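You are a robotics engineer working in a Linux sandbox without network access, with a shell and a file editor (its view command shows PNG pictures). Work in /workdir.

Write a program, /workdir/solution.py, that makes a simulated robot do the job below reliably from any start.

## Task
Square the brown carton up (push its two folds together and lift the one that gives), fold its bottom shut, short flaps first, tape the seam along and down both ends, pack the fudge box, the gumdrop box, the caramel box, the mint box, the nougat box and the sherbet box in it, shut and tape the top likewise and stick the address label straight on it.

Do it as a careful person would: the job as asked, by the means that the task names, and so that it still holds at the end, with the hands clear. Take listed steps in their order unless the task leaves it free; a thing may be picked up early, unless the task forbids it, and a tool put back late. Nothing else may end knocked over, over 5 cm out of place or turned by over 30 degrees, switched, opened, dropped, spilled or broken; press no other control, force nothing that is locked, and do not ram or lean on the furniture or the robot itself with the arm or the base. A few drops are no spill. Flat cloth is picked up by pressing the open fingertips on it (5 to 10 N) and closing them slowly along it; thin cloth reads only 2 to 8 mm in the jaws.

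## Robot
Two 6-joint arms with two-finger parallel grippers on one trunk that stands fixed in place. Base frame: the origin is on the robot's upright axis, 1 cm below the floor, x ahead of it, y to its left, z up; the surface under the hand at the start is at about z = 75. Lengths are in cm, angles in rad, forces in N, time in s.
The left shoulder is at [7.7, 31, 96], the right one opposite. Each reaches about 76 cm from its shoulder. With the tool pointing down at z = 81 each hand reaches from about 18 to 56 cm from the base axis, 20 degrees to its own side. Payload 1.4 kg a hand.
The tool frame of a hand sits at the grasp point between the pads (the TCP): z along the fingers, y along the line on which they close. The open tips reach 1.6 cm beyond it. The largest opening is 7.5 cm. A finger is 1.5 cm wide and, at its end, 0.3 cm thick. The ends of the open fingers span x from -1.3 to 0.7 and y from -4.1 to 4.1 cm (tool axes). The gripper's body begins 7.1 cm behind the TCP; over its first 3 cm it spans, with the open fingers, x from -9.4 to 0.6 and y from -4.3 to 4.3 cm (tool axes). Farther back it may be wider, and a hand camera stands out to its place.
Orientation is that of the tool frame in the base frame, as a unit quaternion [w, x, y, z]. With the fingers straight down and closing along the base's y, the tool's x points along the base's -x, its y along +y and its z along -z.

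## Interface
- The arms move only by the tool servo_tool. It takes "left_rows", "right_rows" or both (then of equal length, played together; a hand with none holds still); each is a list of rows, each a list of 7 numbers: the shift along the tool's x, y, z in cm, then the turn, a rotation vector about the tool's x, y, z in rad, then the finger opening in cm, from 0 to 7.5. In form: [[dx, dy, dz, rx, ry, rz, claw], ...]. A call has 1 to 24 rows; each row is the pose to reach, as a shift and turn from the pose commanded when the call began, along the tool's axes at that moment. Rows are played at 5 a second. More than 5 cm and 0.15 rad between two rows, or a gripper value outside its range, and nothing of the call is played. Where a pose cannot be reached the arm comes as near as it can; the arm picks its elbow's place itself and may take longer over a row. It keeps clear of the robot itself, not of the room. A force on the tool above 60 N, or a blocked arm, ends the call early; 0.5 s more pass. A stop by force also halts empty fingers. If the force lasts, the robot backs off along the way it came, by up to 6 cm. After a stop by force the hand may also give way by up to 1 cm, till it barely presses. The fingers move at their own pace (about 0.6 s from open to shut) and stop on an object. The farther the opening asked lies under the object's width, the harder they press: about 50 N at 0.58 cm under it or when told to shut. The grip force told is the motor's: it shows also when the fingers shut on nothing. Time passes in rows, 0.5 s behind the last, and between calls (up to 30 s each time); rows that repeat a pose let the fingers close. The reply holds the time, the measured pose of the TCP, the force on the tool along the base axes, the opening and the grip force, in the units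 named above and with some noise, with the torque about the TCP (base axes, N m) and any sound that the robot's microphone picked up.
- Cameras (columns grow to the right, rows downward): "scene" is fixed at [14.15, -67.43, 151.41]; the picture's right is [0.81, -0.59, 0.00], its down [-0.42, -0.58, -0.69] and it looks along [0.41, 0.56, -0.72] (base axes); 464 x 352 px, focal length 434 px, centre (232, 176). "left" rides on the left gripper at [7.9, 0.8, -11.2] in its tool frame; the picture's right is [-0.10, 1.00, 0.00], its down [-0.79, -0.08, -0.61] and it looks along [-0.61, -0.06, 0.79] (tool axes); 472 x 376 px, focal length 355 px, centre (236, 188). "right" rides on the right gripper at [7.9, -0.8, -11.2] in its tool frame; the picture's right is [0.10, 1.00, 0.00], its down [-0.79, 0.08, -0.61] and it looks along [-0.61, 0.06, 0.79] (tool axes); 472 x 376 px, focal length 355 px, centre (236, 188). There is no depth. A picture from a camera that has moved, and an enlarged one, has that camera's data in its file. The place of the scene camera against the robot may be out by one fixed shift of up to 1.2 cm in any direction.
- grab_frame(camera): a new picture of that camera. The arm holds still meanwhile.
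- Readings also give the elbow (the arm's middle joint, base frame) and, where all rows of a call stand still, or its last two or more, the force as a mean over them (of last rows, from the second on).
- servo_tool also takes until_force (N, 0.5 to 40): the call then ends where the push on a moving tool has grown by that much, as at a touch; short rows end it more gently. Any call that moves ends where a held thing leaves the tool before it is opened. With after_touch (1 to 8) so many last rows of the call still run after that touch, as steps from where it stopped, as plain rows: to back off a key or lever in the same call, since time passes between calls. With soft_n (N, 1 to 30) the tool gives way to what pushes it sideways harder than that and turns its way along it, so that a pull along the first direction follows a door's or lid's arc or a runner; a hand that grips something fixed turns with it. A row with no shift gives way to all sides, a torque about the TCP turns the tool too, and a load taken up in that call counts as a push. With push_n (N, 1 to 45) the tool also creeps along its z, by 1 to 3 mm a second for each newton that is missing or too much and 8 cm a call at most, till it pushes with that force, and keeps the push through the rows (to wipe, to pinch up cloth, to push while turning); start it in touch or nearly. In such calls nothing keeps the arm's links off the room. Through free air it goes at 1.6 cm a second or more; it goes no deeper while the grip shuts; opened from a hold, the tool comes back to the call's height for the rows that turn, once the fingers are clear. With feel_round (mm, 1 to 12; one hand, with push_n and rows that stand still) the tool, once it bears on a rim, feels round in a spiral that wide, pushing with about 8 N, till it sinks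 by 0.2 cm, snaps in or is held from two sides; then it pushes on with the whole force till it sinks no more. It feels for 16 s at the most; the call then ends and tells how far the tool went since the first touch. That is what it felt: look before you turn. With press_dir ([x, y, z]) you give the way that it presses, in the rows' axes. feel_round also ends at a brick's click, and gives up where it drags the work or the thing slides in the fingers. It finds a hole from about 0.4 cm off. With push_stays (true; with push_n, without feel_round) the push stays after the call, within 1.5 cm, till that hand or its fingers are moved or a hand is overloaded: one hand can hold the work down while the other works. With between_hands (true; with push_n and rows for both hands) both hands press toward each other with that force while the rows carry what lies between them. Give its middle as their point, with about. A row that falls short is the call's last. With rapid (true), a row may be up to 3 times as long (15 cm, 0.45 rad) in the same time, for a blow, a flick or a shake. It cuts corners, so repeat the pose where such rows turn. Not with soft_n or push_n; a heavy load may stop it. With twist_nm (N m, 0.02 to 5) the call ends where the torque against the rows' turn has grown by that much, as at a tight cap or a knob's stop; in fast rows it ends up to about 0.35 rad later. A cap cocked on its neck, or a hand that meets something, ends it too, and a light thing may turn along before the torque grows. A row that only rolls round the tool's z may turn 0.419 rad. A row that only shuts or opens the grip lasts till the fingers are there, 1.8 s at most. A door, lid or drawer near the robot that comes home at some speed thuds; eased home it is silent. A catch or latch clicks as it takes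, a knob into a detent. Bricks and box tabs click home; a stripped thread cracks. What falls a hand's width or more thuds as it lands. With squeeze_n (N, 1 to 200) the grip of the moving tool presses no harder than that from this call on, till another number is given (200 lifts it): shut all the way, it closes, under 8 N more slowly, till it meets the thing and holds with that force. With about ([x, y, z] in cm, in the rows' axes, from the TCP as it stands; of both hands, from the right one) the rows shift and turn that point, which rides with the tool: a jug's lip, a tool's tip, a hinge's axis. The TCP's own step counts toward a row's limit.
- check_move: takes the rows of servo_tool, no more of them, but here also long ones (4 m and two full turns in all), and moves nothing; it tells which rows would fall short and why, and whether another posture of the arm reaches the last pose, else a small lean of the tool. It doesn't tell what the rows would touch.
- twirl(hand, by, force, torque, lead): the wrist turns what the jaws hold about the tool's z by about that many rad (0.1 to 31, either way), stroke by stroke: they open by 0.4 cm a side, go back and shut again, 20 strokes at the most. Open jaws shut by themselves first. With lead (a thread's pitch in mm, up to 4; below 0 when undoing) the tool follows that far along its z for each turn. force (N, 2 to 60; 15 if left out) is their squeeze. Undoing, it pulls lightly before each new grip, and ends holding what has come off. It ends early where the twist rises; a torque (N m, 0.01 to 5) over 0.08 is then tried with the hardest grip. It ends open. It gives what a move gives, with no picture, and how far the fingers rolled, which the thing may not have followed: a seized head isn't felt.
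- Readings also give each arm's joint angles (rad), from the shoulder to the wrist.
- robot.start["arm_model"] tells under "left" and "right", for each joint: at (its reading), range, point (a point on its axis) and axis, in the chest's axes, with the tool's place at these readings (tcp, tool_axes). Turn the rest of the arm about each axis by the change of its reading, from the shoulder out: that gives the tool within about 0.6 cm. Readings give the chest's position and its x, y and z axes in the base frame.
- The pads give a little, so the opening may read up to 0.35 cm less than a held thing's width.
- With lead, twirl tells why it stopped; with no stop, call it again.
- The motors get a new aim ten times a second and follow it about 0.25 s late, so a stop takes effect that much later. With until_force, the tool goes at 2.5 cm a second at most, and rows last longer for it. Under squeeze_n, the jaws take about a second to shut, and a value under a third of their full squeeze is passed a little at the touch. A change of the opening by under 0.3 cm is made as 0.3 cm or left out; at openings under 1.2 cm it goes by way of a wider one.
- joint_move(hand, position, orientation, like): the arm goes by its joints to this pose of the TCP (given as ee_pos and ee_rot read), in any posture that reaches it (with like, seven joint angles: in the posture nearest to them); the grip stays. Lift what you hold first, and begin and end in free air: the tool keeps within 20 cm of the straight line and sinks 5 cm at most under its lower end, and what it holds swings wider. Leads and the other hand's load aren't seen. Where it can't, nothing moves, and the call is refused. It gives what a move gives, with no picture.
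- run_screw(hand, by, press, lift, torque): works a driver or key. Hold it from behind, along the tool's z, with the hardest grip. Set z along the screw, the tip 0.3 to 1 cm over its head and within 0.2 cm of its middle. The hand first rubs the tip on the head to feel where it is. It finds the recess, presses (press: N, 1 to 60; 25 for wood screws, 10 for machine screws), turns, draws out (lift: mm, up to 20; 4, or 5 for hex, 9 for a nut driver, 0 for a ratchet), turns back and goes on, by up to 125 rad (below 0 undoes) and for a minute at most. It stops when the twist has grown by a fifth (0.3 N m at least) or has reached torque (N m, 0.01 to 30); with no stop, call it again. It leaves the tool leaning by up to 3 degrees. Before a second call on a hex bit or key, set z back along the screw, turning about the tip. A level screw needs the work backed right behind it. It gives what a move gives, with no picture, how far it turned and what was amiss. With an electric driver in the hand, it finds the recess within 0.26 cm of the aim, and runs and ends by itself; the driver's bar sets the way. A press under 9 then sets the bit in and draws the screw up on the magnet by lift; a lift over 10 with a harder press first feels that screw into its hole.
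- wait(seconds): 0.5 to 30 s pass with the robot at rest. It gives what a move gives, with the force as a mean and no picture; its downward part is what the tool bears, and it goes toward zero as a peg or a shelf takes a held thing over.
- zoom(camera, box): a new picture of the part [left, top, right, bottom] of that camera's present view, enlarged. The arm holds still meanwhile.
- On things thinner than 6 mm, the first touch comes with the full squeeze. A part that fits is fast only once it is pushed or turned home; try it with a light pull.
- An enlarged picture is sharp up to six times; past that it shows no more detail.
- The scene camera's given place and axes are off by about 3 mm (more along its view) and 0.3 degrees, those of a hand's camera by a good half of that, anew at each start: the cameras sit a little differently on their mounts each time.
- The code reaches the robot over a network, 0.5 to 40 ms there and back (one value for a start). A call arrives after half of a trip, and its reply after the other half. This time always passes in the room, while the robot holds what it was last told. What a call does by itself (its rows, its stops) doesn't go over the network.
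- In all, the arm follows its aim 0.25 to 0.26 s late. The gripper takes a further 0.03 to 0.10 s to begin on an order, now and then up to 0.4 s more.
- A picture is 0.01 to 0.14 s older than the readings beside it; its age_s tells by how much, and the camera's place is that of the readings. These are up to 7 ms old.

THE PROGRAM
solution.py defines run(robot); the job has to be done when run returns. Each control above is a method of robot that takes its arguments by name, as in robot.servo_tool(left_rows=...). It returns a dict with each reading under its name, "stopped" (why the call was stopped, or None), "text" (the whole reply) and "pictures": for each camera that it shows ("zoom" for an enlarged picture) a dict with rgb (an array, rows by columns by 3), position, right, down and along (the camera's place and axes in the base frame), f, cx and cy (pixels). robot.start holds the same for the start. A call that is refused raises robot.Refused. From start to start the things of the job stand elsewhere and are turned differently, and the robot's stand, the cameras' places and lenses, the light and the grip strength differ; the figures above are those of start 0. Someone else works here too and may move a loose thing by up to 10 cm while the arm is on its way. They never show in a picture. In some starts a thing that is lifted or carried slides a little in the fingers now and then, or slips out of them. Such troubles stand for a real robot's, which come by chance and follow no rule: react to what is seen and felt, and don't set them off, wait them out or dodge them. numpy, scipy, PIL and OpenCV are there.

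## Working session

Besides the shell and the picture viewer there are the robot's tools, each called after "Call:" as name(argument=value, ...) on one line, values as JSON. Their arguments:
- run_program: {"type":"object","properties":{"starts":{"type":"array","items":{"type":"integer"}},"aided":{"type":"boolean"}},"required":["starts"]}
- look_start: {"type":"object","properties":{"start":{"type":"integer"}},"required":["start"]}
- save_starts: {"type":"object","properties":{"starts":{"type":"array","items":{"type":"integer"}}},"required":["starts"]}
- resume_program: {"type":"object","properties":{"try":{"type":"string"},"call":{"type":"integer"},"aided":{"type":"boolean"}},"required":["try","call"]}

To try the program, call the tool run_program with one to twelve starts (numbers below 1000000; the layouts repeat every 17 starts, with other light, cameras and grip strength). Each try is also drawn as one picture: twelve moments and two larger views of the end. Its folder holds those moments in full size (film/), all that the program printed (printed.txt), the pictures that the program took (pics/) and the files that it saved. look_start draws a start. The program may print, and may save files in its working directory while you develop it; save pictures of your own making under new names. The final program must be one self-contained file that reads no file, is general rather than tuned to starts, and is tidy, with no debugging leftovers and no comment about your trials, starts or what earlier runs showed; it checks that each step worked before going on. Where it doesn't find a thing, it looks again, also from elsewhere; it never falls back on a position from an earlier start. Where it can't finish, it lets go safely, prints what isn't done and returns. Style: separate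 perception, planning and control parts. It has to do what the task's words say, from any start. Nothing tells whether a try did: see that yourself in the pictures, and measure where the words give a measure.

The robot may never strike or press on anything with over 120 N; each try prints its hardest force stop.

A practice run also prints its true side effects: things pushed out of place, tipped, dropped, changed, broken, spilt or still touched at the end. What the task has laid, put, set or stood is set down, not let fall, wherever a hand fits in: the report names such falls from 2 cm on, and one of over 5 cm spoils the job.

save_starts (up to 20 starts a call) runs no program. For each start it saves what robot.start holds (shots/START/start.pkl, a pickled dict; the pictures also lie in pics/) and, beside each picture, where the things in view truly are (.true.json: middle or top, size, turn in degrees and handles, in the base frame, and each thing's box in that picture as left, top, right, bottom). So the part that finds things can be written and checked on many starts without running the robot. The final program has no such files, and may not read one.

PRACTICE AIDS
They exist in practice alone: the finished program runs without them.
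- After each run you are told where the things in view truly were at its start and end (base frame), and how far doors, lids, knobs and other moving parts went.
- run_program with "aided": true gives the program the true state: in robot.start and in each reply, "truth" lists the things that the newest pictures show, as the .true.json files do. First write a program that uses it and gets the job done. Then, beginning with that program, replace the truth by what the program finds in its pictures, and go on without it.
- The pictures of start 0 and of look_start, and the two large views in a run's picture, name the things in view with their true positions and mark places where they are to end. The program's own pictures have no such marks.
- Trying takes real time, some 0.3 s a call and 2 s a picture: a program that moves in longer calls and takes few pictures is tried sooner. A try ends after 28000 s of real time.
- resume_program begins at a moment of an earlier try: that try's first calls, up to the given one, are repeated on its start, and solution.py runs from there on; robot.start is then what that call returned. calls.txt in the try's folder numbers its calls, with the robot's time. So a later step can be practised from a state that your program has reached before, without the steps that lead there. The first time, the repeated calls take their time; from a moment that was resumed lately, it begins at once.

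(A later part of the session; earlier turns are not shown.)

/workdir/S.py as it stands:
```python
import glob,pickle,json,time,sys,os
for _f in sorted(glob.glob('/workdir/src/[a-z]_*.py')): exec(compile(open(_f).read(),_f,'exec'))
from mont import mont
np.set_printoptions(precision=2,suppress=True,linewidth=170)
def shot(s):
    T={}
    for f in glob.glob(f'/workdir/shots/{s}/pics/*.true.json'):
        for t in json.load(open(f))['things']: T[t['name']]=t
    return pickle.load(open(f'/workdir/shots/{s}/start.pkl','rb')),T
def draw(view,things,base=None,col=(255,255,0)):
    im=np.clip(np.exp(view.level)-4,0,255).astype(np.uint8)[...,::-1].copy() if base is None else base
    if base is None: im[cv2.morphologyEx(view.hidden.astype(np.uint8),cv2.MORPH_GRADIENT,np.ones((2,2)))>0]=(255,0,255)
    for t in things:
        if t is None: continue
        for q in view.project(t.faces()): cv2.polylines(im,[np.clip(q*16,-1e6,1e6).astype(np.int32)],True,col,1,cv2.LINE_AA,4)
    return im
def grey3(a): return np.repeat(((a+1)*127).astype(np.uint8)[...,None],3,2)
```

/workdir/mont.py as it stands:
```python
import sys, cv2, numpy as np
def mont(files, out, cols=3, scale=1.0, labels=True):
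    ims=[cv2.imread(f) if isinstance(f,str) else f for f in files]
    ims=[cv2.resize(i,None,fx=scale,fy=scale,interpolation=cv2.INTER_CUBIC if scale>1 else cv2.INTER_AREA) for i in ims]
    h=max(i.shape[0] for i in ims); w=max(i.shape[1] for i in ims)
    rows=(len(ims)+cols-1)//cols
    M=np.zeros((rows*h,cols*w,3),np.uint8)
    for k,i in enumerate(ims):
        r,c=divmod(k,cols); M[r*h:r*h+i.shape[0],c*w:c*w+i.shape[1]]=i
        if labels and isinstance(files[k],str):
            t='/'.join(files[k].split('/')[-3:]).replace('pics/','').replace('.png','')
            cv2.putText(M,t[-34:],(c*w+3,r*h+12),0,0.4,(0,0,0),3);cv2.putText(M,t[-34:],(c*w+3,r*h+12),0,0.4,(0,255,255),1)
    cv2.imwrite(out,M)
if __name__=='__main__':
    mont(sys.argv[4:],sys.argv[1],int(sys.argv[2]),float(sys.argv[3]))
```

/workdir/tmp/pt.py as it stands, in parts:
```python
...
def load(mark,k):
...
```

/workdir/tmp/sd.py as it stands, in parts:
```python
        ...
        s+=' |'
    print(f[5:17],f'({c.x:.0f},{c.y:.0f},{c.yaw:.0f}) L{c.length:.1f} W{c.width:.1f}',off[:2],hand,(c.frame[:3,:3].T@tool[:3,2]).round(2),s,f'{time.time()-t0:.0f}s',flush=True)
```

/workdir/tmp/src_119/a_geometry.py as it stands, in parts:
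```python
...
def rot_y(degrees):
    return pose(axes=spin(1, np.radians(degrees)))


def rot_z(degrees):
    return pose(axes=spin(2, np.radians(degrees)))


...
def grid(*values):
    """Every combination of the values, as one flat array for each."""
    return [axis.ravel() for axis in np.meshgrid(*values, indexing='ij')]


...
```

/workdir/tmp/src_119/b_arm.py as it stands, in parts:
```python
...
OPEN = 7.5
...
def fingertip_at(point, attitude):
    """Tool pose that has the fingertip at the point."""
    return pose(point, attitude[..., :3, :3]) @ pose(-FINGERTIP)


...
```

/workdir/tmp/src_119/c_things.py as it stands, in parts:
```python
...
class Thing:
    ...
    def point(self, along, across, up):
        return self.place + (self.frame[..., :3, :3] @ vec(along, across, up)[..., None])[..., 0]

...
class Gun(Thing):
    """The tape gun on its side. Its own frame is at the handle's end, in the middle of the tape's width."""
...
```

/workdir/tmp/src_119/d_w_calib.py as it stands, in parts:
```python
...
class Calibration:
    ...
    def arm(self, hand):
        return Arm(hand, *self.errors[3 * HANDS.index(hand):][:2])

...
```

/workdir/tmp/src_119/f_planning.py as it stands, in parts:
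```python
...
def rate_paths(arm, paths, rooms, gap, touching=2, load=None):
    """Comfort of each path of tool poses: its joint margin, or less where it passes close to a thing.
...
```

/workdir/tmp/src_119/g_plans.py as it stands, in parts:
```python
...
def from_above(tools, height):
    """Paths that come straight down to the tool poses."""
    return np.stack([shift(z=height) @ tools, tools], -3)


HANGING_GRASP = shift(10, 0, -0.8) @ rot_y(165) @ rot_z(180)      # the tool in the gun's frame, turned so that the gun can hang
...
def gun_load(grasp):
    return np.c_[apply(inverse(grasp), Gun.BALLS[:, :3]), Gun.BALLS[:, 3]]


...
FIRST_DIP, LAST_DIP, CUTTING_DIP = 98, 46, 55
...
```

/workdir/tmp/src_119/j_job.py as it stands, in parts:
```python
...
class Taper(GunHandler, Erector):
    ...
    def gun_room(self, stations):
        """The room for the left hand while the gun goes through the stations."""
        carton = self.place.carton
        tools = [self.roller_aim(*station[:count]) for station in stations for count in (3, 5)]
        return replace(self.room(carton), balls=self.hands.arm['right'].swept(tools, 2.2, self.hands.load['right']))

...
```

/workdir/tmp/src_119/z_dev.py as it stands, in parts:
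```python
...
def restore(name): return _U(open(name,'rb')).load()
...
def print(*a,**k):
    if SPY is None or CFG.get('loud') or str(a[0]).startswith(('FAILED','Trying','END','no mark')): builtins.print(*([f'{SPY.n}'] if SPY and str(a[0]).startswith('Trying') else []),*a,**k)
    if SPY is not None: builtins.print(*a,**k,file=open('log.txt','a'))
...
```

```bash
cd /workdir && awk '/^#6/{f=1} f' runs/119_start196/log.txt | grep -v "let_go\|draw_back" | cut -c1-200 | head -150
```

```text
#6 fold the long  @554 5s
   558 . take_between_tips:11 | l tip -8.4 8.8 14.8 lag -0.0 -0.0 0.3 F 3 5 -2 g0.0/40 | r tip 8.5 -8.9 15.0 lag -0.1 0.1 0.1 F -1 -1 2 g0.0/41
   559 . shift_standing:6 | l tip -8.9 7.9 15.1 lag -0.1 -0.1 0.1 F 2 2 -1 g0.0/40 | r tip 8.8 -8.0 15.0 lag -0.1 0.0 0.0 F -1 -1 1 g0.0/40
   560 . shift_standing:9 | l tip -8.4 8.6 15.0 lag -0.1 0.1 0.2 F 3 3 -0 g0.0/41 | r tip 8.3 -8.8 15.0 lag 0.1 0.0 0.1 F -1 -0 1 g0.0/40
   561 . shift_standing:10 | l tip -8.6 11.9 15.0 lag -0.0 0.0 0.1 F -3 -2 0 g0.0/41 | r tip 8.6 -11.8 14.9 lag 0.2 -0.0 0.1 F 2 4 -4 g0.0/40
  568 see(43.6,-11.2,-38) c89 N53 R101 F53 L99 | T(43.7,-11.1,-39) t0 c88 bb53 fb53 lb99 rb97
   572 . take_between_tips:11 | l tip 8.4 9.0 14.9 lag -0.0 -0.2 0.2 F 4 1 -0 g0.0/40 | r tip -8.6 -8.9 15.0 lag 0.2 0.1 0.1 F 0 -1 0 g0.0/38
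   573 . shift_standing:6 | l tip 8.7 8.0 15.2 lag -0.2 -0.2 -0.3 F -4 -0 1 g0.0/40 | r tip -8.7 -8.3 15.0 lag 0.2 0.2 0.1 F 1 -0 -1 g0.0/38
   574 . shift_standing:9 | l tip 8.4 8.5 15.1 lag -0.2 0.1 -0.2 F -4 -1 2 g0.0/40 | r tip -8.6 -8.7 15.0 lag 0.1 0.1 0.1 F 2 -0 -1 g0.0/39
   575 . shift_standing:10 | l tip 8.5 12.1 14.9 lag 0.0 0.1 0.2 F -4 -1 0 g0.0/40 | r tip -9.0 -12.0 14.8 lag 0.3 0.2 0.3 F -2 -0 -1 g0.0/38
  582 see(43.5,-11.6,-45) c90 N53 R101 F53 L99 | T(43.6,-11.5,-45) t0 c89 bb53 fb52 lb99 rb97
   590 . take_gun:14 | r tip 36.5 -33.4 5.4 lag -0.0 0.2 0.1 F 0 -1 1 g7.5/0
   592 . take_gun:17 | r tip 36.3 -33.2 0.5 lag 0.1 0.3 0.1 F 3 -0 0 g7.5/0
   594 . take_gun:21 | r tip 36.4 -33.2 10.2 lag 0.7 1.3 2.5 F -1 1 -5 g2.2/52
   600 seen [0.7 0.  0.8] gun centre [ 0.5 -0.3  0.7] handle [ 6.5 -0.3  0.6] roller [18.3 -0.1  8.3]  T(43.6,-11.5,-45) t0 c89 bb53 fb52 ft-2 lb99 rb97
   602 start gun centre [ 0.4 -0.1  0.1] handle [6.4 0.  0.4] roller [17.9 -0.3 -6. ]  T(43.6,-11.5,-45) t0 c89 bb53 fb52 ft-2 lb99 rb97
   604 . hold_down:5 | l tip -9.0 -0.1 25.4 lag -0.0 0.1 -0.2 F 2 0 2 g7.5/0
   605 . hold_down:8 | l tip -9.3 -0.0 18.3 lag -5.1 0.4 -5.8 F 1 1 18 g7.4/0
      606 [15.5 -5.7 98. ] [15.2 -0.  -5.9]
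      607 [14.5 -5.7 98. ] [14.3 -0.  -5.6]
      608 [13.5 -5.7 98.  -5.5] [13.1 -0.  -5.5]
      609 [13.5 -0.9 98.  -5.5 -1. ] [11.3 -0.4 -0.6]
      610 [13.5  1.2 98.  -2.5 -1. ] [11.9 -0.   1.7]
      611 [13.5  1.6 98.  -3.  -1. ] [11.8  0.   2.3]
      612 [13.5  1.8 98.  -3.3 -1. ] [11.3 -0.   2.9]
      613 [11.1  1.2 98.  -0.7 12.5] [ 8.4 -1.   1.2]
      614 [ 6.5  1.2 98.  -1.3 12.5] [5.9 0.2 1.3]
      615 [ 2.   1.2 98.  -1.3 12.5] [2.  0.4 1.3]
   616 . lift_off:4 | l tip -9.0 0.1 18.8 lag -0.3 -0.0 -0.5 F -3 -0 1 g7.5/0
   618 half gun centre [-0.1 -0.1  0.1] handle [ 5.9 -0.3  0.5] roller [1.9 0.4 1.3]  T(43.7,-11.4,-45) t0 c89 bb91 fb91 lb102
   621 . hold_down:5 | l tip -4.0 6.2 21.7 lag 0.0 -0.2 0.5 F -4 -4 -1 g0.0/40
   622 . hold_down:8 | l tip -4.2 6.3 17.8 lag -2.2 1.6 -10.0 F -1 1 19 g0.0/40
      623 [-1.4  1.2 85.  -1.  12.5] [-1.6 -0.   1.3]
      624 [-4.8  1.2 72.  -1.  11.5] [-5.1  0.3  1.3]
      625 [-8.3  1.2 59.  -1.  10.5] [-8.4  0.3  1.2]
      626 [-11.7   1.2  46.   -1.    9.5] [-12.    0.3   1.2]
      627 [-14.    1.2  46. ] [-13.9  -0.2   1.2]
      628 [-14.   -1.8  42. ] [-13.9   0.   -1.9]
      629 [-13.5  -1.8  42.    5.5   0.5] [-13.4  -0.3  -2. ]
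      630 [-13.5  -4.8  43.    5.5   1. ] [-13.4  -0.3  -5. ]
   [631] heard: snap
      631 [-13.5  -5.8  55.    5.5   0.5] [-13.7   0.4  -5.1]
      632 [-16.5  -5.8  55. ] [-16.4  -0.   -5.9]
      633 [-17.5   8.   70. ] [-17.6   0.3   8.2]
   634 . lift_off:4 | l tip -4.0 6.5 18.6 lag -0.3 0.0 -0.8 F 6 3 -0 g0.0/40
   636 end gun centre [ 0.3 -0.3  0.3] handle [ 6.3 -0.4  0.6] roller [-17.6   0.3   8.3]  T(43.8,-11.3,-45) t0 c89 bb91 fb91 lb102 rb97
   640 . lay_gun:3 | r tip 36.1 -32.7 0.6 lag -0.2 -0.0 -0.1 F 2 -1 0 g2.2/52
   642 . lay_gun:6 | r tip 35.8 -32.8 9.3 lag 0.1 0.2 0.2 F 3 0 -1 g6.0/0
  649 see(43.7,-11.3,-45) c89 N90 R101 F90 L99 | T(43.8,-11.3,-45) t0 c89 bb91 fb91 lb102 rb97
   tape [-1. -2. -2. -0. 62. 59. 53. 51. 51. 51. 49. 54. 51. 50. 53.]
   tape [-1. -2. -2. -0. 63. 59. 59. 60. 59. 59. 57. 54. 51. 50. 53.]
   tape [-1. -2. -2.  0. 63. 60. 67. 64. 59. 59. 57. 54. 59. 52. 53.]
   666 . take_between_tips:11 | l tip -8.4 8.8 14.9 lag 0.0 -0.0 0.2 F 1 2 -1 g0.0/40 | r tip 8.4 -8.8 15.0 lag -0.0 0.0 0.1 F -1 -1 2 g0.0/37
   667 . shift_standing:6 | l tip -8.8 8.1 15.0 lag 0.0 -0.1 0.2 F 3 5 -2 g0.0/40 | r tip 8.5 -8.2 15.1 lag -0.0 0.0 -0.0 F -2 -1 1 g0.0/38
   668 . shift_standing:9 | l tip -8.4 8.7 14.9 lag -0.0 0.0 0.2 F 2 1 -1 g0.0/40 | r tip 8.3 -8.7 15.1 lag 0.0 -0.0 -0.0 F -2 -0 1 g0.0/38
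   669 . shift_standing:10 | l tip -8.6 11.8 15.2 lag 0.1 0.1 -0.1 F -3 -3 1 g0.0/40 | r tip 8.7 -11.8 15.0 lag 0.1 -0.0 0.1 F 1 1 -3 g0.0/38
  676 see(43.2,-11.4,-39) c90 N90 R101 F90 L99 | T(43.3,-11.2,-39) t0 c89 bb91 fb91 ft-2 lb101 rb97
   684 . take_gun:14 | r tip 34.1 -35.8 5.5 lag 0.0 0.2 0.0 F 1 -1 1 g7.5/0
   686 . take_gun:17 | r tip 34.1 -35.8 0.5 lag 0.1 0.3 -0.0 F -0 0 2 g7.5/0
   688 . take_gun:21 | r tip 34.2 -35.7 10.2 lag 0.7 1.2 2.5 F 3 0 -6 g2.2/53
   694 seen [1.1 0.  0.7] gun centre [ 0.7 -0.6  0.7] handle [ 6.8 -0.6  0.6] roller [17.8 -0.3  8.1]  T(43.3,-11.2,-39) t0 c89 bb91 fb91 ft-2 lb101 rb97
   696 start gun centre [ 0.4 -0.2 -0. ] handle [ 6.4 -0.2  0.2] roller [18.   0.2 -5.8]  T(43.3,-11.2,-39) t0 c89 bb91 fb91 ft-2 lb101 rb97
   698 . hold_down:5 | l tip -9.0 -0.2 25.0 lag -0.0 0.2 0.2 F 5 -1 2 g7.5/0
   699 . hold_down:8 | l tip -10.4 0.0 18.3 lag -3.9 0.9 -5.7 F -2 0 19 g7.5/0
      700 [15.5 -5.7 98. ] [15.4  0.  -5.8]
      701 [14.5 -5.7 98. ] [14.3 -0.  -5.8]
      702 [13.5 -5.7 98.  -5.5] [13.1 -0.1 -5.7]
      703 [13.5 -0.9 98.  -5.5 -1. ] [ 9.9 -0.3 -0.3]
      704 [13.5  1.2 98.  -2.5 -1. ] [10.2 -0.3  2.1]
      705 [10.2  1.2 98.  -0.7 12.5] [11.  -2.7 -4.7]
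      706 [ 6.1  1.2 98.  -1.3 12.5] [10.4 -2.1 -4. ]
      707 [ 2.   1.2 98.  -1.3 12.5] [ 9.1 -1.  -2.8]
   708 . lift_off:4 | l tip -17.8 0.4 17.7 lag 1.4 0.2 -0.3 F -0 0 2 g7.5/0
   710 half gun centre [0.2 0.  0.2] handle [ 6.3 -0.1  0.4] roller [ 0.6 -3.1 -4. ]  T(32.9,-3.5,-46) t4 c89 bb91 fb91 lb101 rb97
   713 . hold_down:5 | l tip -3.9 6.1 21.8 lag -0.1 -0.1 0.5 F -2 -2 0 g0.0/40
   714 . hold_down:8 | l tip -4.0 6.1 17.9 lag -1.3 1.5 -10.9 F 2 0 19 g0.0/40
      715 [-1.4  1.2 85.  -1.  12.5] [-0.3 -5.3 -5.5]
      716 [-4.8  1.2 72.  -1.  11.5] [-0.9 -6.3 -4.8]
      717 [-8.3  1.2 59.  -1.  10.5] [-1.2 -7.  -2.2]
      718 [-11.7   1.2  46.   -1.    9.5] [-3.4 -6.8  0. ]
   [719] heard: rip, snap
      719 [-14.    1.2  46. ] [-13.9   2.3   1.3]
      720 [-14.   -5.1  42. ] [-12.8   4.3   0.9]
      721 [-13.5  -5.1  42.    5.5   0.5] [-7.7  0.2  0.7]
      722 [-13.5  -8.1  43.    5.5   1. ] [-6.4  0.2  0.4]
      723 [-13.5  -9.1  55.    5.5   0.5] [-4.3  1.4  0.5]
   [724] heard: snap
      724 [-16.5  -9.1  55. ] [-15.1   7.1   0.8]
      725 [-17.5   8.   70. ] [-17.5   1.2   7.9]
   726 . lift_off:4 | l tip -4.5 6.9 18.5 lag 0.1 0.1 -0.9 F -3 -2 0 g0.0/40
   728 end gun centre [ 0.2 -0.4  0.2] handle [ 6.3 -0.6  0.5] roller [-17.5   1.2   7.9]  T(32.2,-1.9,-52) t0 c89 bb91 fb91 lb100 rb97
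   732 . lay_gun:3 | r tip 33.3 -35.8 0.5 lag -0.1 0.0 -0.1 F -6 0 0 g2.2/52
   734 . lay_gun:6 | r tip 33.1 -35.8 9.3 lag 0.1 0.1 0.2 F -2 -0 -2 g6.0/0
  749 see(32.2,-2.0,-52) c89 N90 R99 F90 L136 | T(32.2,-1.9,-52) t0 c89 bb91 fb91 lb100 rb97
   tape [ 0.  0. -0. 54. 30. 54. 55. 56. 55. 55. 53. 50. 54. 56. 56.]
   tape [ 0.  0. -0. 60. 58. 58. 57. 59. 55. 55. 53. 50. 54. 56. 56.]
   tape [ 0.  0. -0. 60. 58. 58. 57. 59. 55. 55. 53. 50. 77. 75. 56.]
   766 . take_between_tips:11 | l tip 0.0 8.7 15.0 lag 0.0 0.0 0.1 F -0 1 -1 g0.0/34 | r tip 0.0 -8.9 14.8 lag -0.0 0.1 0.3 F -0 -2 -1 g0.0/40
   768 . shift_standing:6 | l tip 13.4 12.7 15.0 lag -0.4 -3.3 0.6 F -3 5 -0 g0.0/35 | r tip 16.4 -4.3 14.8 lag 0.2 2.0 2.6 F -1 -6 -1 g0.0/40
   769 . shift_standing:9 | l tip -0.1 8.5 14.9 lag -0.9 -2.8 0.7 F -3 4 -0 g0.0/35 | r tip -0.0 -8.8 14.7 lag 0.6 2.0 2.6 F -2 -7 -2 g0.0/40
   770 . shift_standing:10 | l tip -0.1 12.1 14.9 lag 0.1 0.0 0.2 F -6 -5 0 g0.0/34 | r tip 0.2 -11.7 15.0 lag -0.0 -0.1 0.1 F 0 2 -0 g0.0/40
  777 see(45.0,-11.0,-41) c89 N90 R99 F90 L136 | T(45.0,-11.0,-41) t0 c89 bb90 fb91 lb99 rb97
   785 . take_gun:14 | r tip 34.0 -35.8 5.4 lag -0.0 0.0 0.1 F -1 -0 0 g7.5/0
   787 . take_gun:17 | r tip 33.9 -35.8 0.5 lag 0.0 0.1 0.1 F -1 0 1 g7.5/0
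   789 . take_gun:21 | r tip 34.0 -35.6 10.2 lag 0.7 1.1 2.5 F 2 -0 -7 g2.2/52
   795 seen [1.4 0.  0.7] gun centre [ 0.8 -0.5  0.6] handle [ 6.8 -0.5  0.8] roller [17.4 -0.7  6.4]  T(45.0,-11.1,-41) t0 c89 bb90 fb91 ft-2 lb99 rb97
   797 start gun centre [ 0.1 -0.3 -0.1] handle [ 6.  -0.1  0.3] roller [18.   0.1 -5.9]  T(45.0,-11.1,-41) t0 c89 bb90 fb91 ft-2 lb99 rb97
   799 . hold_down:5 | l tip -9.1 -0.1 24.4 lag 0.1 0.1 0.8 F -2 -0 -2 g7.5/0
   800 . hold_down:8 | l tip -10.3 -0.0 18.3 lag -3.9 0.5 -5.9 F -2 1 18 g7.5/0
      801 [15.5 -5.7 98. ] [15.3 -0.  -5.8]
      802 [14.5 -5.7 98. ] [14.3 -0.1 -5.7]
      803 [13.5 -5.7 98.  -5.5] [13.  -0.1 -5.8]
      804 [13.5 -0.9 98.  -5.5 -1. ] [ 9.8 -0.5 -0.4]
      805 [13.5  1.2 98.  -2.5 -1. ] [10.1 -0.3  2. ]
      806 [10.1  1.2 98.  -0.7 12.5] [11.  -2.9 -5. ]
      807 [ 6.   1.2 98.  -1.3 12.5] [10.5 -2.3 -4.3]
      808 [ 2.   1.2 98.  -1.3 12.5] [ 8.7 -1.1 -3.1]
   809 . lift_off:4 | l tip -19.4 0.2 17.3 lag 1.9 0.1 -0.3 F -4 -0 0 g7.5/0
   811 half gun centre [-0.1  0.   0.1] handle [ 6.  -0.   0.6] roller [ 0.5 -3.4 -4.3]  T(34.3,-3.3,-49) t3 c89 bb90 fb91 lb99 rb97
   814 . hold_down:5 | l tip -3.9 6.0 20.7 lag -0.1 -0.0 1.5 F 3 2 -0 g0.0/40
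   815 . hold_down:8 | l tip -4.0 6.1 18.0 lag -1.1 1.3 -11.3 F 3 2 20 g0.0/40
      816 [-1.4  1.2 85.  -1.  12.5] [-0.3 -5.8 -5.9]
      817 [-4.8  1.2 72.  -1.  11.5] [-0.1 -6.4 -4.7]
      818 [-8.3  1.2 59.  -1.  10.5] [-0.8 -7.3 -2.4]
      819 [-11.7   1.2  46.   -1.    9.5] [-3.2 -6.7 -0.2]
   [820] heard: rip, snap
      820 [-14.    1.2  46. ] [-13.8   2.5   1.2]
      821 [-14.   -5.3  42. ] [-12.7   4.5   0.7]
      822 [-13.5  -5.3  42.    5.5   0.5] [-7.7  0.4  0.6]
      823 [-13.5  -8.3  43.    5.5   1. ] [-6.8  0.7  0.4]
      824 [-13.5  -9.3  55.    5.5   0.5] [-5.1  2.   0.5]
      825 [-16.5  -9.3  55. ] [-15.4   7.    0.6]
      826 [-17.5   8.   70. ] [-17.6   1.    7.9]
   827 . lift_off:4 | l tip -4.4 7.1 18.7 lag 0.1 -0.0 -1.0 F 4 4 3 g0.0/40
   829 end gun centre [-0.1 -0.3  0.2] handle [ 6.  -0.5  0.5] roller [-17.6   1.    7.9]  T(33.4,-1.6,-57) t0 c89 bb90 fb91 lb99 rb97
   833 . lay_gun:3 | r tip 33.4 -36.3 0.7 lag -0.1 0.1 -0.2 F -0 0 1 g2.2/52
   835 . lay_gun:6 | r tip 33.1 -36.2 9.2 lag 0.2 0.1 0.3 F -2 -0 -1 g6.0/0
  842 see(33.3,-1.7,-55) c88 N90 R99 F90 L136 | T(33.4,-1.6,-57) t0 c89 bb90 fb91 lb99 rb97
   tape [-1.  1. 58. 22.  6.  0. 43. 46. 48. 51. 54. 58. 59. 55. 51.]
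   tape [-1.  1. 58. 49. 58. 57. 55. 52. 48. 51. 54. 58. 59. 55. 51.]
   tape [-1.  1. 58. 49. 58. 57. 55. 52. 48. 51. 54. 58. 59. 55. 51.]
   860 . take_between_tips:11 | l tip 0.1 8.9 15.0 lag -0.1 -0.1 0.0 F 3 5 -2 g0.0/40 | r tip 0.1 -8.8 14.9 lag -0.1 0.0 0.2 F -0 -2 -1 g0.0/40
   862 . shift_standing:6 | l tip 12.2 12.5 14.9 lag -0.2 -3.3 0.7 F -5 2 0 g0.0/40 | r tip 16.3 -4.3 14.8 lag 0.0 2.0 2.5 F -0 -7 -1 g0.0/40
   863 . shift_standing:9 | l tip 0.1 8.6 14.9 lag -1.0 -2.9 0.7 F 0 6 -0 g0.0/40 | r tip 0.0 -8.7 14.8 lag 0.6 1.9 2.5 F -2 -7 -1 g0.0/40
   864 . shift_standing:10 | l tip 0.1 12.1 15.0 lag 0.0 0.1 0.1 F -4 -4 -0 g0.0/40 | r tip 0.2 -11.8 15.1 lag -0.0 0.0 0.0 F 1 2 -0 g0.0/39
  871 see(45.0,-11.1,-42) c88 N90 R99 F90 L136 | T(45.1,-11.1,-42) t0 c89 bb90 fb90 lb99 rb97
   879 . take_gun:14 | r tip 34.2 -36.0 5.4 lag -0.0 -0.0 0.1 F -1 1 1 g7.5/0
   881 . take_gun:17 | r tip 34.1 -36.0 0.4 lag 0.1 0.1 0.2 F -3 1 0 g7.5/0
   883 . take_gun:21 | r tip 34.2 -35.8 10.3 lag 0.6 1.0 2.4 F 1 -1 -5 g2.2/52
   889 seen [-0.8  0.  -0.2] gun centre [ 0.7 -1.3  0.1] handle [ 6.8 -1.1  0.2] roller [17.7 -0.2  8.8]  T(45.1,-11.1,-42) t0 c89 bb90 fb90 ft-2 lb99 rb97
```

```bash
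cd /workdir && export PYTHONPATH=$PYTHONPATH:.:tmp OMP_NUM_THREADS=1 OPENBLAS_NUM_THREADS=1 && ./show Taper look_at_tape && cat tmp/tv.py; awk '/^ *889 /{f=1} f' runs/119_start196/log.txt | cut -c1-200 | head -30
```

```text
# j_job.py
class Taper(GunHandler, Erector):
    """Runs one strip of tape up the right end, along the seam and down the left end."""
    PRESS = 12.5
    SAG = 1.2           # the gun may hang so much too low from the arm's give alone

    def roller(self):
        """The roller's place in the carton's frame, with heights counted from the shut flaps."""
        carton = self.place.carton
        return apply(inverse(carton.frame) @ self.hands.tool('right') @ inverse(self.grasp), Gun.ROLLER) - carton.top * UP

    def roller_aim(self, along, up, dip, push=0., press=0.):
        carton = self.place.carton
        return self.bearing_gun(pose(carton.way(*self.trim)) @ gun_on_seam(carton, along, carton.top + up, dip),
                                carton.way(push, 0, -press))

    def roll(self, *stations):
        """Lead the roller through the stations, then learn how far it has strayed from the seam."""
        self.hands.move(right=[self.roller_aim(*station) for station in stations], step=1, turn=0.08)
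        self.trim[1] -= 0.5 * np.clip(self.roller()[1], -0.6, 0.6)

    def gun_room(self, stations):
        """The room for the left hand while the gun goes through the stations."""
        carton = self.place.carton
        tools = [self.roller_aim(*station[:count]) for station in stations for count in (3, 5)]
        return replace(self.room(carton), balls=self.hands.arm['right'].swept(tools, 2.2, self.hands.load['right']))

    def tape_first_half(self):
        hands, carton, radius = self.hands, self.place.carton, Gun.ROLLER_RADIUS
        wall = carton.end + radius
        hold = plan_seam_hold(hands.arm['left'], carton, self.gun_room([(wall, radius, FIRST_DIP), (2, radius, FIRST_DIP)]))
        self.hold_down('left', hold, 16, OPEN, 7)
        self.place.carton = carton = replace(carton, N=90, F=90)
        self.roll((wall + 2, -TAB, FIRST_DIP))
        self.trim[2] = -0.7 * np.clip(self.roller()[2] + TAB, -1.5, 1.5)
        self.roll((wall + 1, -TAB, FIRST_DIP))
        self.roll((wall, -TAB, FIRST_DIP), (wall, -TAB, FIRST_DIP, -5.5))
        met = self.roller()[0]
        self.roll((wall, 1 - TAB, FIRST_DIP, -5.5, -1), (wall, -0.9, FIRST_DIP, -5.5, -1))
        edge = max(self.roller()[0], met - 0.4) - radius
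        self.roll((wall, -0.7, FIRST_DIP, -2.5, -1), (wall, radius, FIRST_DIP, -2.5, -1))
        for up, push in ((0.3, -3), (0.6, -3.3), (1, -3.6), (1.6, -4)):
            if self.roller()[0] > edge + 0.1:
                self.roll((wall, radius + up, FIRST_DIP, push, -1))
        if self.roller()[0] > edge + 0.3:
            raise Trouble('the roller does not get over the edge')
        if self.roller()[0] < edge - 1.8:
            self.roll((edge - 1, radius + 0.3, FIRST_DIP))
        along = min(self.roller()[0], edge - 0.4)
        self.roll((along, radius, FIRST_DIP, -0.7, self.PRESS))
        for along in np.linspace(along, 2, 3)[1:]:
            self.roll((along, radius, FIRST_DIP, -1.3, self.PRESS))
        self.lift_off('left', 4)

    def tape_second_half(self):
        hands, carton, radius = self.hands, self.place.carton, Gun.ROLLER_RADIUS
        wall, dip = carton.end + radius, plan_last_dip(hands.arm['right'], carton, self.grasp, self.room())
        stations = np.linspace((2, radius, FIRST_DIP), (0.6 - carton.end, radius, LAST_DIP), 5)
        room = self.gun_room([*stations, (-wall, -TAB, dip)]).plus(carton.blocks())
        self.hold_down('left', plan_late_hold(hands.arm['left'], carton, room), 18, 0, 4)
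        for station, press in zip(stations[1:-1], (self.PRESS, 11.5, 10.5)):
            self.roll((*station, -1, press))
        top = self.roller()[2] - radius
        self.roll((*stations[-1], -1, 9.5))
        self.roll((self.roller()[0], radius, LAST_DIP), (-wall - 0.5, radius, LAST_DIP))
        self.roll((-wall - 0.5, top - 1.7, dip))
        self.roll((-wall, top - 1.7, dip, 5.5, 0.5))
        self.roll((-wall, top + 1 - TAB, dip + 1, 5.5, 1))
        self.roll((-wall, top - TAB, CUTTING_DIP, 5.5, 0.5))
        self.roll((-wall, top - TAB, CUTTING_DIP), (-wall - 3, top - TAB, CUTTING_DIP))
        self.roll((-wall - 4, 8, 70))
        self.lift_off('left', 7)

    def hang_gun(self, most_slip):
        """Bring the roller before the right end, allowing for what the gun is seen to have slipped in the fingers."""
        hands, before = self.hands, self.place.carton.end + 6
        hands.travel('right', self.roller_aim(before, 8, FIRST_DIP), self.room(), step=3)
        offset = self.eyes.look_at_roller(self.grasp)
        if norm(offset) > most_slip:
            raise Trouble('the tape gun does not hang as it should')
        if np.isfinite(offset).all():
            self.grasp = slipped(self.grasp, max(offset[0] - self.SAG, 0), 0.8 * offset[2])
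        hands.travel('right', self.roller_aim(before, -TAB, FIRST_DIP), self.room(), step=3)

    def lay_strip(self, spot, most_slip):
        """Until the gun is laid down, the flaps count as raised: they spring back if the tape has not taken."""
        hands, self.trim = self.hands, np.zeros(3)
        self.set_on_spot(spot)
        untaped = self.place.carton
        hands.travel('left', ASIDE['left'], self.room())
        with self.carrying_gun(True, self.gun_rest):
            self.hang_gun(most_slip)
            try:
                self.tape_first_half()
                self.tape_second_half()
                hands.travel('left', ASIDE['left'], self.room())
            finally:
                self.place.carton = untaped
        self.place.carton = replace(untaped, N=90, F=90)

    def tape(self):
        spot, slips = self.top_spot if self.place.carton.contents else self.spot, iter((2.2, 3, np.inf, np.inf, np.inf))
        self.shape(lambda carton: min(carton.N, carton.F) > 70 and self.eyes.look_at_tape(),
                   lambda: self.lay_strip(spot, next(slips)), 5, N=14, F=14)
        self.place.carton = replace(self.place.carton, N=90, F=90)
        self.put_gun(self.gun_rest)
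# i_eyes.py
    def look_at_tape(self):
        """Whether tape shows wherever the seam's line can be seen. As glare can hide it, a gap is looked at from more sides."""
        carton = self.place.carton
        views = [self.close_up(carton.point(0, 0, carton.top - 3), 36)]
        for rise in (0.7, 1.2, 0.5):
            for hand in HANDS:
                end = SIDE[hand]
                views += self.glance(hand, carton.point(8 * end, 0, carton.top), (25, 42), views[1:], 15, carton.way(end, 0, rise))
            depths = tape_depths(carton, views)
            print('   tape', np.round(depths * 100))
            if not (depths < 0.08).any():
                return True
        return False
"""unwrapped seam pictures from tape looks: tv.py RUN.."""
from S import *
import sys,glob
rows=[]
for a in sys.argv[1:]:
  for p in sorted(glob.glob(f'runs/{a}*/look*.pkl')):
    d=restore(p)
    if d['name']!='look_at_tape': continue
    c=d['before'].carton; V=[d['cal'].view(s) for s in d['shots']]; parts=[]; k=7
    for face in (-1,0,1):
        u=np.arange(0,9,1/k) if face else np.arange(-c.end,c.end,1/k); w=np.arange(5.5,-5.5,-1/k); U,W=np.meshgrid(u[::-1] if face<0 else u,w)
        P=c.point(face*c.end+0*U,W,c.top-U) if face else c.point(U,W,c.top+0*U); n=c.way(face,0,0) if face else UP
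        best=None
        for v in V:
            px=v.project(P.reshape(-1,3)); s=(v.shows(px)&~v.sample(v.hidden,px)).mean()*min(.6,unit(place_of(v.frame)-P.mean((0,1)))@n)
            if best is None or s>best[0]: best=s,v,px
        s,v,px=best; im=np.clip(np.exp(v.sample(v.level,px))-4,0,255).reshape(P.shape); im=im*min(3,170/np.median(im[...,0]))*(s>0)
        parts+=[np.clip(im,0,255).astype(np.uint8)[...,::-1],np.full((len(w),1,3),255,np.uint8)]
    im=np.hstack(parts+[np.zeros((len(w),6,3),np.uint8)]).copy(); im=cv2.resize(im,(300,77)); cv2.putText(im,p[5:8]+':'+p[14:].replace('/look',' ')[:-4],(70,11),0,.36,(255,255,255)); rows.append(np.vstack([im,im[:2]*0]))
rows+=[rows[0]*0]*(-len(rows)%5)
cv2.imwrite('tmp/m.png',np.vstack([np.hstack(rows[i:i+5]) for i in range(0,len(rows),5)]))
   889 seen [-0.8  0.  -0.2] gun centre [ 0.7 -1.3  0.1] handle [ 6.8 -1.1  0.2] roller [17.7 -0.2  8.8]  T(45.1,-11.1,-42) t0 c89 bb90 fb90 ft-2 lb99 rb97
   891 start gun centre [ 0.7 -1.2  0.1] handle [ 6.7 -1.1  0.1] roller [19.7 -0.   0.9]  T(45.1,-11.1,-42) t0 c89 bb90 fb90 ft-2 lb99 rb97
   893 . hold_down:5 | l tip -9.0 -0.2 25.0 lag 0.0 0.2 0.2 F 2 1 1 g7.5/0
   894 . hold_down:8 | l tip -10.3 0.0 18.3 lag -4.0 0.5 -5.9 F 0 1 19 g7.5/0
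      895 [15.5 -5.7 98. ] [19.7 -0.   0.9]
   [896] stopped in row 2 (right hand): the arm was blocked; the commanded pose is now the measured one
   897 . let_go:6 | l tip -7.3 -0.5 26.3 lag -2.7 0.4 -7.6 F 6 -0 0 g7.5/0
   898 . draw_back:4 | l tip -10.3 -0.4 39.2 lag 0.6 0.1 -7.4 F 4 1 2 g7.5/0
   900 . draw_back:4 | r tip 25.9 2.7 35.6 lag -0.2 -0.0 1.1 F -1 -1 -4 g2.2/52
   900 sync right [-0.2  0.1  1. ]
   [902] right hand out of reach, approached as far as the arm can: row 9 (row 9: joint 3 at its end (1 is at the shoulder); short by 1.1 cm and 0.08
   [903] right hand out of reach, approached as far as the arm can: row 2 (row 2: the arm can't take that pose from this posture; short by 0.7 cm and
Trying again: the right arm fell short of its goal
   904 . let_go:6 | l tip -12.6 -0.5 46.2 lag 2.4 0.0 -7.0 F 1 0 1 g7.5/0
   905 . draw_back:4 | l tip -22.1 0.1 56.0 lag 5.3 -0.3 -5.5 F -0 1 -2 g7.5/0
   905 sync left [ 3.8 -3.8 -5.1]
  909 see(45.3,-11.0,-41) c90 N90 R99 F90 L136 | T(45.1,-11.2,-42) t0 c89 bb90 fb91 lb99 rb97
   tape [nan nan nan 55. 51. 53. 54. 56. 57. 58. 58. 63. 62. 60. 59.]
   [913] heard: thud
FAILED tape the bottom 913 AttributeError("'NoneType' object has no attribute 'faces'") look_for:2276 < look_at_gun:2327 < g:3516 < take_gun:2644 < <lambda>:2677
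   914 end T(45.1,-11.2,-42) t0 c89 fb91 lb99 rb97
```

```bash
cd /workdir && for r in runs/11[5-9]_start*; do echo -n "${r#runs/} "; grep -h -E "\[13.5 -0.9 98|\[13.5  1.2 98" $r/log.txt | sed -E 's/.*\] \[ *([-0-9.]+) +([-0-9.]+) +([-0-9.]+).*/\1,\3/' | tr '\n' ' '; echo; done
```

```text
115_start133 
115_start140 
115_start142 
115_start145 
115_start150 
115_start151 
115_start152 
115_start153 10.6,1.5 10.8,1.6 
115_start154 
115_start155 
115_start156 
115_start157 
116_start158 
116_start159 
116_start160 
116_start161 
116_start162 
116_start163 
116_start164 
116_start165 
116_start166 
116_start167 
116_start168 
116_start169 
117_start170 
117_start171 
117_start172 
117_start173 
117_start174 
117_start175 
117_start176 
117_start177 12.8,-0.8 12.5,1.5 13.2,-0.7 11.2,1.8 12.9,-0.9 12.4,1.9 12.8,-0.8 12.2,1.6 
117_start178 
117_start179 
117_start180 
117_start181 
118_start142 
118_start171 
118_start173 
118_start174 
118_start175 
118_start179 
118_start182 
118_start183 
118_start184 
118_start185 
118_start186 
118_start187 
119_start142 
119_start171 
119_start173 
119_start188 
119_start189 
119_start190 
119_start191 
119_start192 13.,-0.7 11.1,1.5 12.9,-0.5 11.4,1.6 
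119_start193 
119_start194 12.9,-0.7 11.3,1.8 
119_start195 
119_start196 11.3,-0.6 11.9,1.7 9.9,-0.3 10.2,2.1 9.8,-0.4 10.1,2. 
```

```bash
cd /workdir && export PYTHONPATH=$PYTHONPATH:.:tmp OMP_NUM_THREADS=1 OPENBLAS_NUM_THREADS=1 && for r in runs/11[7-9]_start*; do echo -n "${r#runs/} "; grep -h -E "\[13.[3-7] (-5.7 98.  -5.5|-0.9 98| 1.2 98)" $r/log.txt | sed -E 's/.*\] \[ *([-0-9.]+) +([-0-9.]+) +([-0-9.]+).*/\1,\3/' | tr '\n' ' '; echo; done; python tmp/tv.py 119_start196 119_start192
```

```text
117_start170 13.1,-5.7 13.1,-0.7 10.9,1.6 13.,-5.7 13.,-0.7 11.1,1.7 
117_start171 
117_start172 12.9,-5.6 12.9,-0.6 11.5,1.9 13.,-5.8 12.9,-0.7 12.8,1.4 
117_start173 12.5,-5.5 12.5,-0.6 10.8,1.7 12.7,-5.7 12.6,-0.8 12.,1.4 
117_start174 
117_start175 13.1,-5.6 13.1,-0.7 11.,1.4 13.,-5.6 13.,-0.6 10.6,1.4 
117_start176 13.1,-5.6 13.2,-0.7 11.2,1.8 13.1,-5.8 13.1,-0.7 11.5,1.8 
117_start177 12.9,-5.9 12.8,-0.8 12.5,1.5 13.2,-5.8 13.2,-0.7 11.2,1.8 13.,-5.8 12.9,-0.9 12.4,1.9 12.8,-5.9 12.8,-0.8 12.2,1.6 
117_start178 13.2,-5.8 13.1,-0.7 11.,2. 13.1,-6. 13.,-0.7 12.4,1.7 
117_start179 12.7,-5.6 12.7,-0.7 11.,1.9 13.1,-5.7 13.1,-0.8 11.,1.6 
117_start180 13.2,-5.8 13.2,-0.9 11.1,1.9 13.2,-5.8 13.2,-0.6 12.1,1.7 
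117_start181 13.,-5.6 13.,-0.7 11.1,1.3 12.7,-6. 12.7,-1.2 12.,1.3 
118_start142 12.,-5.7 12.,-0.6 11.3,1.6 12.1,-5.7 12.1,-0.7 11.2,1.6 
118_start171 
118_start173 12.3,-5.7 12.3,-0.6 11.2,1.8 12.6,-5.8 12.6,-0.9 10.9,1.6 
118_start174 13.,-5.7 13.,-0.3 11.4,1.8 13.,-5.8 13.,-0.6 11.3,1.7 
118_start175 13.,-5.5 13.1,-0.7 11.2,1.5 13.,-5.7 13.1,-0.6 10.8,1.5 
118_start179 12.6,-5.7 12.2,-0.8 10.8,1.6 14.,-5.7 13.8,-0.6 10.8,1.7 13.,-5.6 13.1,-0.6 11.7,1.6 
118_start182 13.2,-5.5 13.1,-0.7 11.3,1.6 13.,-5.6 13.,-0.5 10.6,1.6 
118_start183 13.1,-5.8 13.1,-0.7 10.9,1.8 13.2,-5.7 13.2,-0.5 10.7,1.7 
118_start184 13.2,-5.7 13.3,-0.9 11.,1.7 12.9,-5.7 12.9,-0.6 10.6,1.5 
118_start185 13.1,-5.6 13.1,-0.7 12.3,1.7 13.,-5.7 13.,-0.7 12.5,1.5 
118_start186 12.9,-5.8 12.4,-0.8 11.2,1.9 12.8,-6. 12.8,-0.8 12.3,1.5 
118_start187 12.9,-5.7 12.8,-0.9 10.7,1.7 12.7,-5.7 12.8,-0.6 12.,1.7 
119_start142 12.1,-5.8 12.1,-0.9 11.2,1.6 12.2,-5.8 12.2,-0.8 10.9,1.4 
119_start171 12.6,-5.9 12.5,-0.8 11.,1.7 
119_start173 12.7,-5.8 12.6,-0.8 11.,1.7 12.8,-5.6 12.8,-0.6 11.2,1.6 
119_start188 13.1,-5.6 13.,-0.9 10.8,1.8 13.,-5.9 13.,-0.8 11.5,1.7 
119_start189 13.,-5.7 13.,-0.9 11.4,1.5 13.1,-5.7 13.,-0.6 11.7,1.7 
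119_start190 13.2,-5.8 13.2,-0.8 10.8,1.7 13.1,-5.8 13.1,-0.7 10.4,1.5 
119_start191 12.9,-5.7 12.9,-0.6 12.1,1.4 12.8,-5.9 12.8,-1. 11.5,1.5 
119_start192 13.,-5.6 13.,-0.7 11.1,1.5 13.,-5.6 12.9,-0.5 11.4,1.6 
119_start193 13.1,-5.6 13.1,-0.5 11.5,1.6 13.3,-5.7 13.3,-0.9 10.8,1.6 
119_start194 13.1,-5.7 12.9,-0.7 11.3,1.8 
119_start195 12.8,-5.9 12.7,-0.3 10.9,1.8 
119_start196 13.1,-5.5 11.3,-0.6 11.9,1.7 13.1,-5.7 9.9,-0.3 10.2,2.1 13.,-5.8 9.8,-0.4 10.1,2. 
```

View /workdir/tmp/m.png

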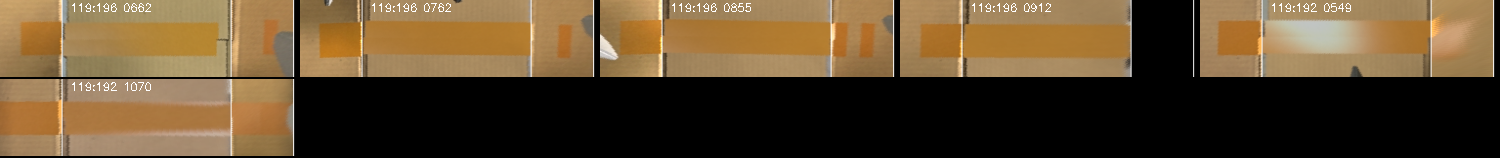

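```bash
cd /workdir && for r in runs/11[8-9]_start*; do grep -h -E "hold_down:8.*g7" $r/log.txt | sed -E "s/.*l tip/${r#runs/11?_start}/" | tr '\n' '|'; echo; done; ./show plan_seam_hold plan_hold plan_touch exerting
```

```text
142 -6.1 0.1 18.9 lag -5.3 0.3 -5.5 F -0 1 18 g7.4/0|142 -6.1 0.0 10.5 lag -6.3 0.7 -5.6 F -0 2 17 g7.4/0|

173 -6.0 0.0 19.0 lag -5.3 0.2 -5.9 F 1 0 19 g7.4/0|173 -6.2 0.0 10.5 lag -6.3 0.7 -6.4 F 3 -1 18 g7.4/0|
174 -6.2 -0.1 18.7 lag -5.0 0.6 -5.8 F -2 -1 18 g7.4/0|174 -6.1 -0.2 10.3 lag -6.3 0.5 -5.8 F -1 -1 16 g7.4/0|
175 -6.1 -0.1 18.4 lag -5.1 0.4 -5.6 F -0 1 16 g7.4/0|175 -6.1 -0.3 10.0 lag -6.0 1.1 -5.8 F 0 -0 16 g7.4/0|
179 -9.2 0.1 18.6 lag -5.3 0.3 -6.0 F 0 0 17 g7.3/0|179 -7.9 -0.1 18.6 lag -6.0 1.0 -6.9 F -1 -0 19 g7.5/0|179 -6.1 -0.0 10.2 lag -6.3 0.3 -5.9 F 1 -0 17 g7.4/0|
182 -6.2 -0.1 18.7 lag -5.2 0.4 -5.5 F -1 2 18 g7.4/0|182 -6.1 -0.1 10.3 lag -6.0 0.9 -5.7 F 2 1 16 g7.4/0|
183 -6.2 -0.0 18.6 lag -5.1 0.3 -5.4 F 2 1 18 g7.3/0|183 -6.1 -0.1 10.2 lag -6.2 1.0 -5.8 F 2 1 18 g7.4/0|
184 -7.5 -0.0 18.8 lag -7.5 0.3 -7.4 F 0 0 18 g7.4/0|184 -6.1 -0.0 10.4 lag -6.4 0.8 -6.1 F -2 -0 18 g7.4/0|
185 -6.2 -0.3 18.4 lag -4.9 0.6 -5.4 F 1 -0 16 g7.4/0|185 -6.3 -0.2 10.0 lag -5.9 0.4 -5.0 F 1 0 15 g7.4/0|
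186 -9.1 -0.0 18.8 lag -5.2 0.5 -5.2 F 1 -0 19 g7.4/0|186 -6.2 0.0 10.4 lag -6.3 0.4 -5.8 F -0 -2 19 g7.4/0|
187 -8.9 -0.1 18.9 lag -7.4 -0.1 -8.0 F -2 -1 17 g7.4/0|187 -6.0 -0.1 10.4 lag -6.1 0.9 -6.3 F 1 -0 19 g7.4/0|
142 -6.0 0.0 18.9 lag -5.5 -0.0 -5.5 F 1 1 18 g7.4/0|142 -6.1 0.0 10.5 lag -6.4 0.7 -5.7 F 1 2 18 g7.4/0|
171 -9.1 -0.2 18.9 lag -6.3 0.7 -7.0 F -0 -0 18 g7.5/0|
173 -6.0 0.3 18.8 lag -5.2 0.0 -5.8 F 1 -0 19 g7.4/0|173 -6.2 0.0 10.4 lag -6.3 0.5 -6.3 F 0 0 19 g7.4/0|
188 -7.5 -0.1 18.7 lag -7.4 0.1 -7.9 F -0 1 19 g7.5/0|188 -6.1 -0.1 10.4 lag -6.3 0.3 -6.0 F 1 1 17 g7.4/0|
189 -6.1 0.0 18.7 lag -5.2 0.2 -5.0 F -0 1 17 g7.4/0|189 -6.3 0.1 10.3 lag -6.1 0.0 -4.8 F 1 1 18 g7.4/0|
190 -6.1 -0.1 18.6 lag -5.0 0.7 -5.6 F -0 2 17 g7.4/0|190 -6.1 0.1 10.3 lag -6.4 0.4 -6.4 F 0 1 19 g7.4/0|
191 -6.0 -0.0 18.7 lag -5.3 0.1 -5.7 F 1 1 18 g7.5/0|191 -6.1 -0.1 10.3 lag -6.3 0.4 -5.7 F 0 1 18 g7.5/0|
192 -6.2 -0.3 18.4 lag -5.2 0.5 -5.8 F -0 -1 16 g7.4/0|192 -6.3 -0.2 10.0 lag -6.1 1.0 -5.8 F -1 0 17 g7.4/0|
193 -6.3 -0.0 18.8 lag -5.2 0.3 -5.4 F 1 -1 18 g7.3/0|193 -6.2 -0.0 10.4 lag -6.4 0.4 -6.0 F -0 -1 18 g7.3/0|
194 -6.1 -0.0 18.7 lag -5.1 0.4 -5.7 F -1 -0 18 g7.4/0|
195 -7.7 -0.1 18.7 lag -5.0 1.1 -5.5 F 1 -1 17 g7.4/0|
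196 -9.3 -0.0 18.3 lag -5.1 0.4 -5.8 F 1 1 18 g7.4/0|196 -10.4 0.0 18.3 lag -3.9 0.9 -5.7 F -2 0 19 g7.5/0|196 -10.3 -0.0 18.3 lag -3.9 0.5 -5.9 F -2 1 18 g7.5/0|196 -10.3 0.0 18.3 lag -4.0 0.5 -5.9 F 0 1 19 g7.5/0|
# g_plans.py
def plan_seam_hold(arm, carton, room):
    """The open fingers with one tip on each shut long flap, near the left end."""
    along, pitch, skew, flip = grid([-6, -7.5, -9], np.arange(0, 51, 5), [0, -10, 10, -20, 20], [0, 180])
    tools = fingertip_at(carton.point(along, 0, carton.top), carton.frame @ rot_z(skew) @ rot_y(180 - pitch) @ rot_z(flip))
    comfort = rate_paths(arm, from_above(tools, 7), room, OPEN)
    return tools[best_of(comfort - 0.003 * np.abs(pitch - 25) - 0.004 * np.abs(skew), 'hold the flaps down')]
# f_planning.py
def plan_hold(arm, point, room, force, height, least=0.):
    """The pose in which a shut fingertip presses down on the point, after it has come down from the height."""
    return plan_touch(arm, [pose(point), pose(point + height * UP)], room, -force * UP, least=least)[0]
# f_planning.py
def plan_touch(arm, frames, rooms, force, quality=tip_grip, least=0.):
    """Poses in which a shut fingertip rides with the frames and can exert the force at their origin.

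    The force is given in the frames' axes; the touch has at least the given quality.
    """
    worth = quality(ATTITUDES, force)
    paths = np.array(frames) @ fingertip_at(np.zeros(3), ATTITUDES[worth > least])[:, None]
    comfort = rate_paths(arm, paths, rooms, 0, 4)
    alive = np.isfinite(comfort)
    aims = arm.straining(paths[alive], (frames[0][:3, :3] @ force, FINGERTIP))
    strain = joint_margin(aims).min(1) + 0.05
    if isinstance(rooms, Room) and rooms.balls:
        strain = np.minimum(strain, 0.1 * rooms.apart(*arm.balls(aims[:, 0], 0)).min(1) - 0.1)
    comfort[alive] = np.where(strain > 0, np.minimum(comfort[alive], strain), -np.inf)
    return paths[best_of(comfort + (np.minimum(worth, 0.1) + 0.1 * worth)[worth > least], 'put a fingertip there')]
# b_arm.py
    def exerting(self, tool, *forces):
        return self.tool(self.straining(tool, *forces))
```

```bash
cd /workdir && export PYTHONPATH=$PYTHONPATH:.:tmp OMP_NUM_THREADS=1 OPENBLAS_NUM_THREADS=1 && ./show rate_paths best_of && cat > tmp/q2.py <<'E'
from S import *
import glob,S
for f in ['119_start196','118_start179','118_start186','118_start187','119_start171','119_start188','119_start195','118_start184','119_start190']:
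    J=restore(f'runs/{f}/mark7.pkl')[0]; J.trim=np.zeros(3); J.grasp=HANGING_GRASP; J.hands.load['right']=gun_load(J.grasp); J.place.gun=None
    c=J.place.carton=replace(J.place.carton,N=53,F=53); r=Gun.ROLLER_RADIUS; room=J.gun_room([(c.end+r,r,FIRST_DIP),(2,r,FIRST_DIP)]); arm=J.hands.arm['left']
    out=[]
    for al in (-3,-4.5,-6,-7.5,-9):
        pitch, skew, flip = grid(np.arange(0, 51, 5), [0, -10, 10, -20, 20], [0, 180])
        tools = fingertip_at(c.point(al+0*pitch, 0, c.top), c.frame @ rot_z(skew) @ rot_y(180 - pitch) @ rot_z(flip))
        cf=rate_paths(arm, from_above(tools, 7), room, OPEN); m=cf- 0.003 * np.abs(pitch - 25) - 0.004 * np.abs(skew); i=np.argmax(m)
        out.append(f'{al}: {cf[i]:.2f}/{m[i]:.2f} p{pitch[i]:.0f} s{skew[i]:.0f} f{flip[i]:.0f}')
    print(f,f'({c.x:.0f},{c.y:.0f},{c.yaw:.0f})',' | '.join(out))
E
python tmp/q2.py
```

```text
# f_planning.py
def rate_paths(arm, paths, rooms, gap, touching=2, load=None):
    """Comfort of each path of tool poses: its joint margin, or less where it passes close to a thing.

    `rooms` is one room, or one for each pose. The last `touching` balls of the fingers may touch.
    """
    joints, margins = arm.solve(paths)
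    comfort = np.minimum(margins.min(-1), 0.35)
    comfort[np.abs(np.diff(joints, axis=-2, prepend=joints[:, :1])).max((-1, -2)) > 2] = -1
    for index in range(paths.shape[1]):
        room = rooms[index] if isinstance(rooms, list) else rooms
        alive = comfort > 0
        if not alive.any():
            break
        clearances = room.clearances(*arm.balls(joints[alive, index], gap, load))[:, :-touching or None]
        comfort[alive] = np.minimum(comfort[alive], 0.15 + 0.2 * clearances.min(-1))
    return np.where(comfort > 0, comfort, -np.inf)
# f_planning.py
def best_of(comfort, what):
    if not np.isfinite(comfort).any():
        raise NoWay(f'there is no way to {what}')
    return int(np.argmax(comfort))Traceback (most recent call last):
  File "/workdir/tmp/q2.py", line 4, in <module>
    J=restore(f'runs/{f}/mark7.pkl')[0]; J.trim=np.zeros(3); J.grasp=HANGING_GRASP; J.hands.load['right']=gun_load(J.grasp); J.place.gun=None
      ~~~~~~~^^^^^^^^^^^^^^^^^^^^^^^
  File "/workdir/src/z_dev.py", line 79, in restore
    def restore(name): return _U(open(name,'rb')).load()
                                 ~~~~^^^^^^^^^^^
FileNotFoundError: [Errno 2] No such file or directory: 'runs/119_start196/mark7.pkl'
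```

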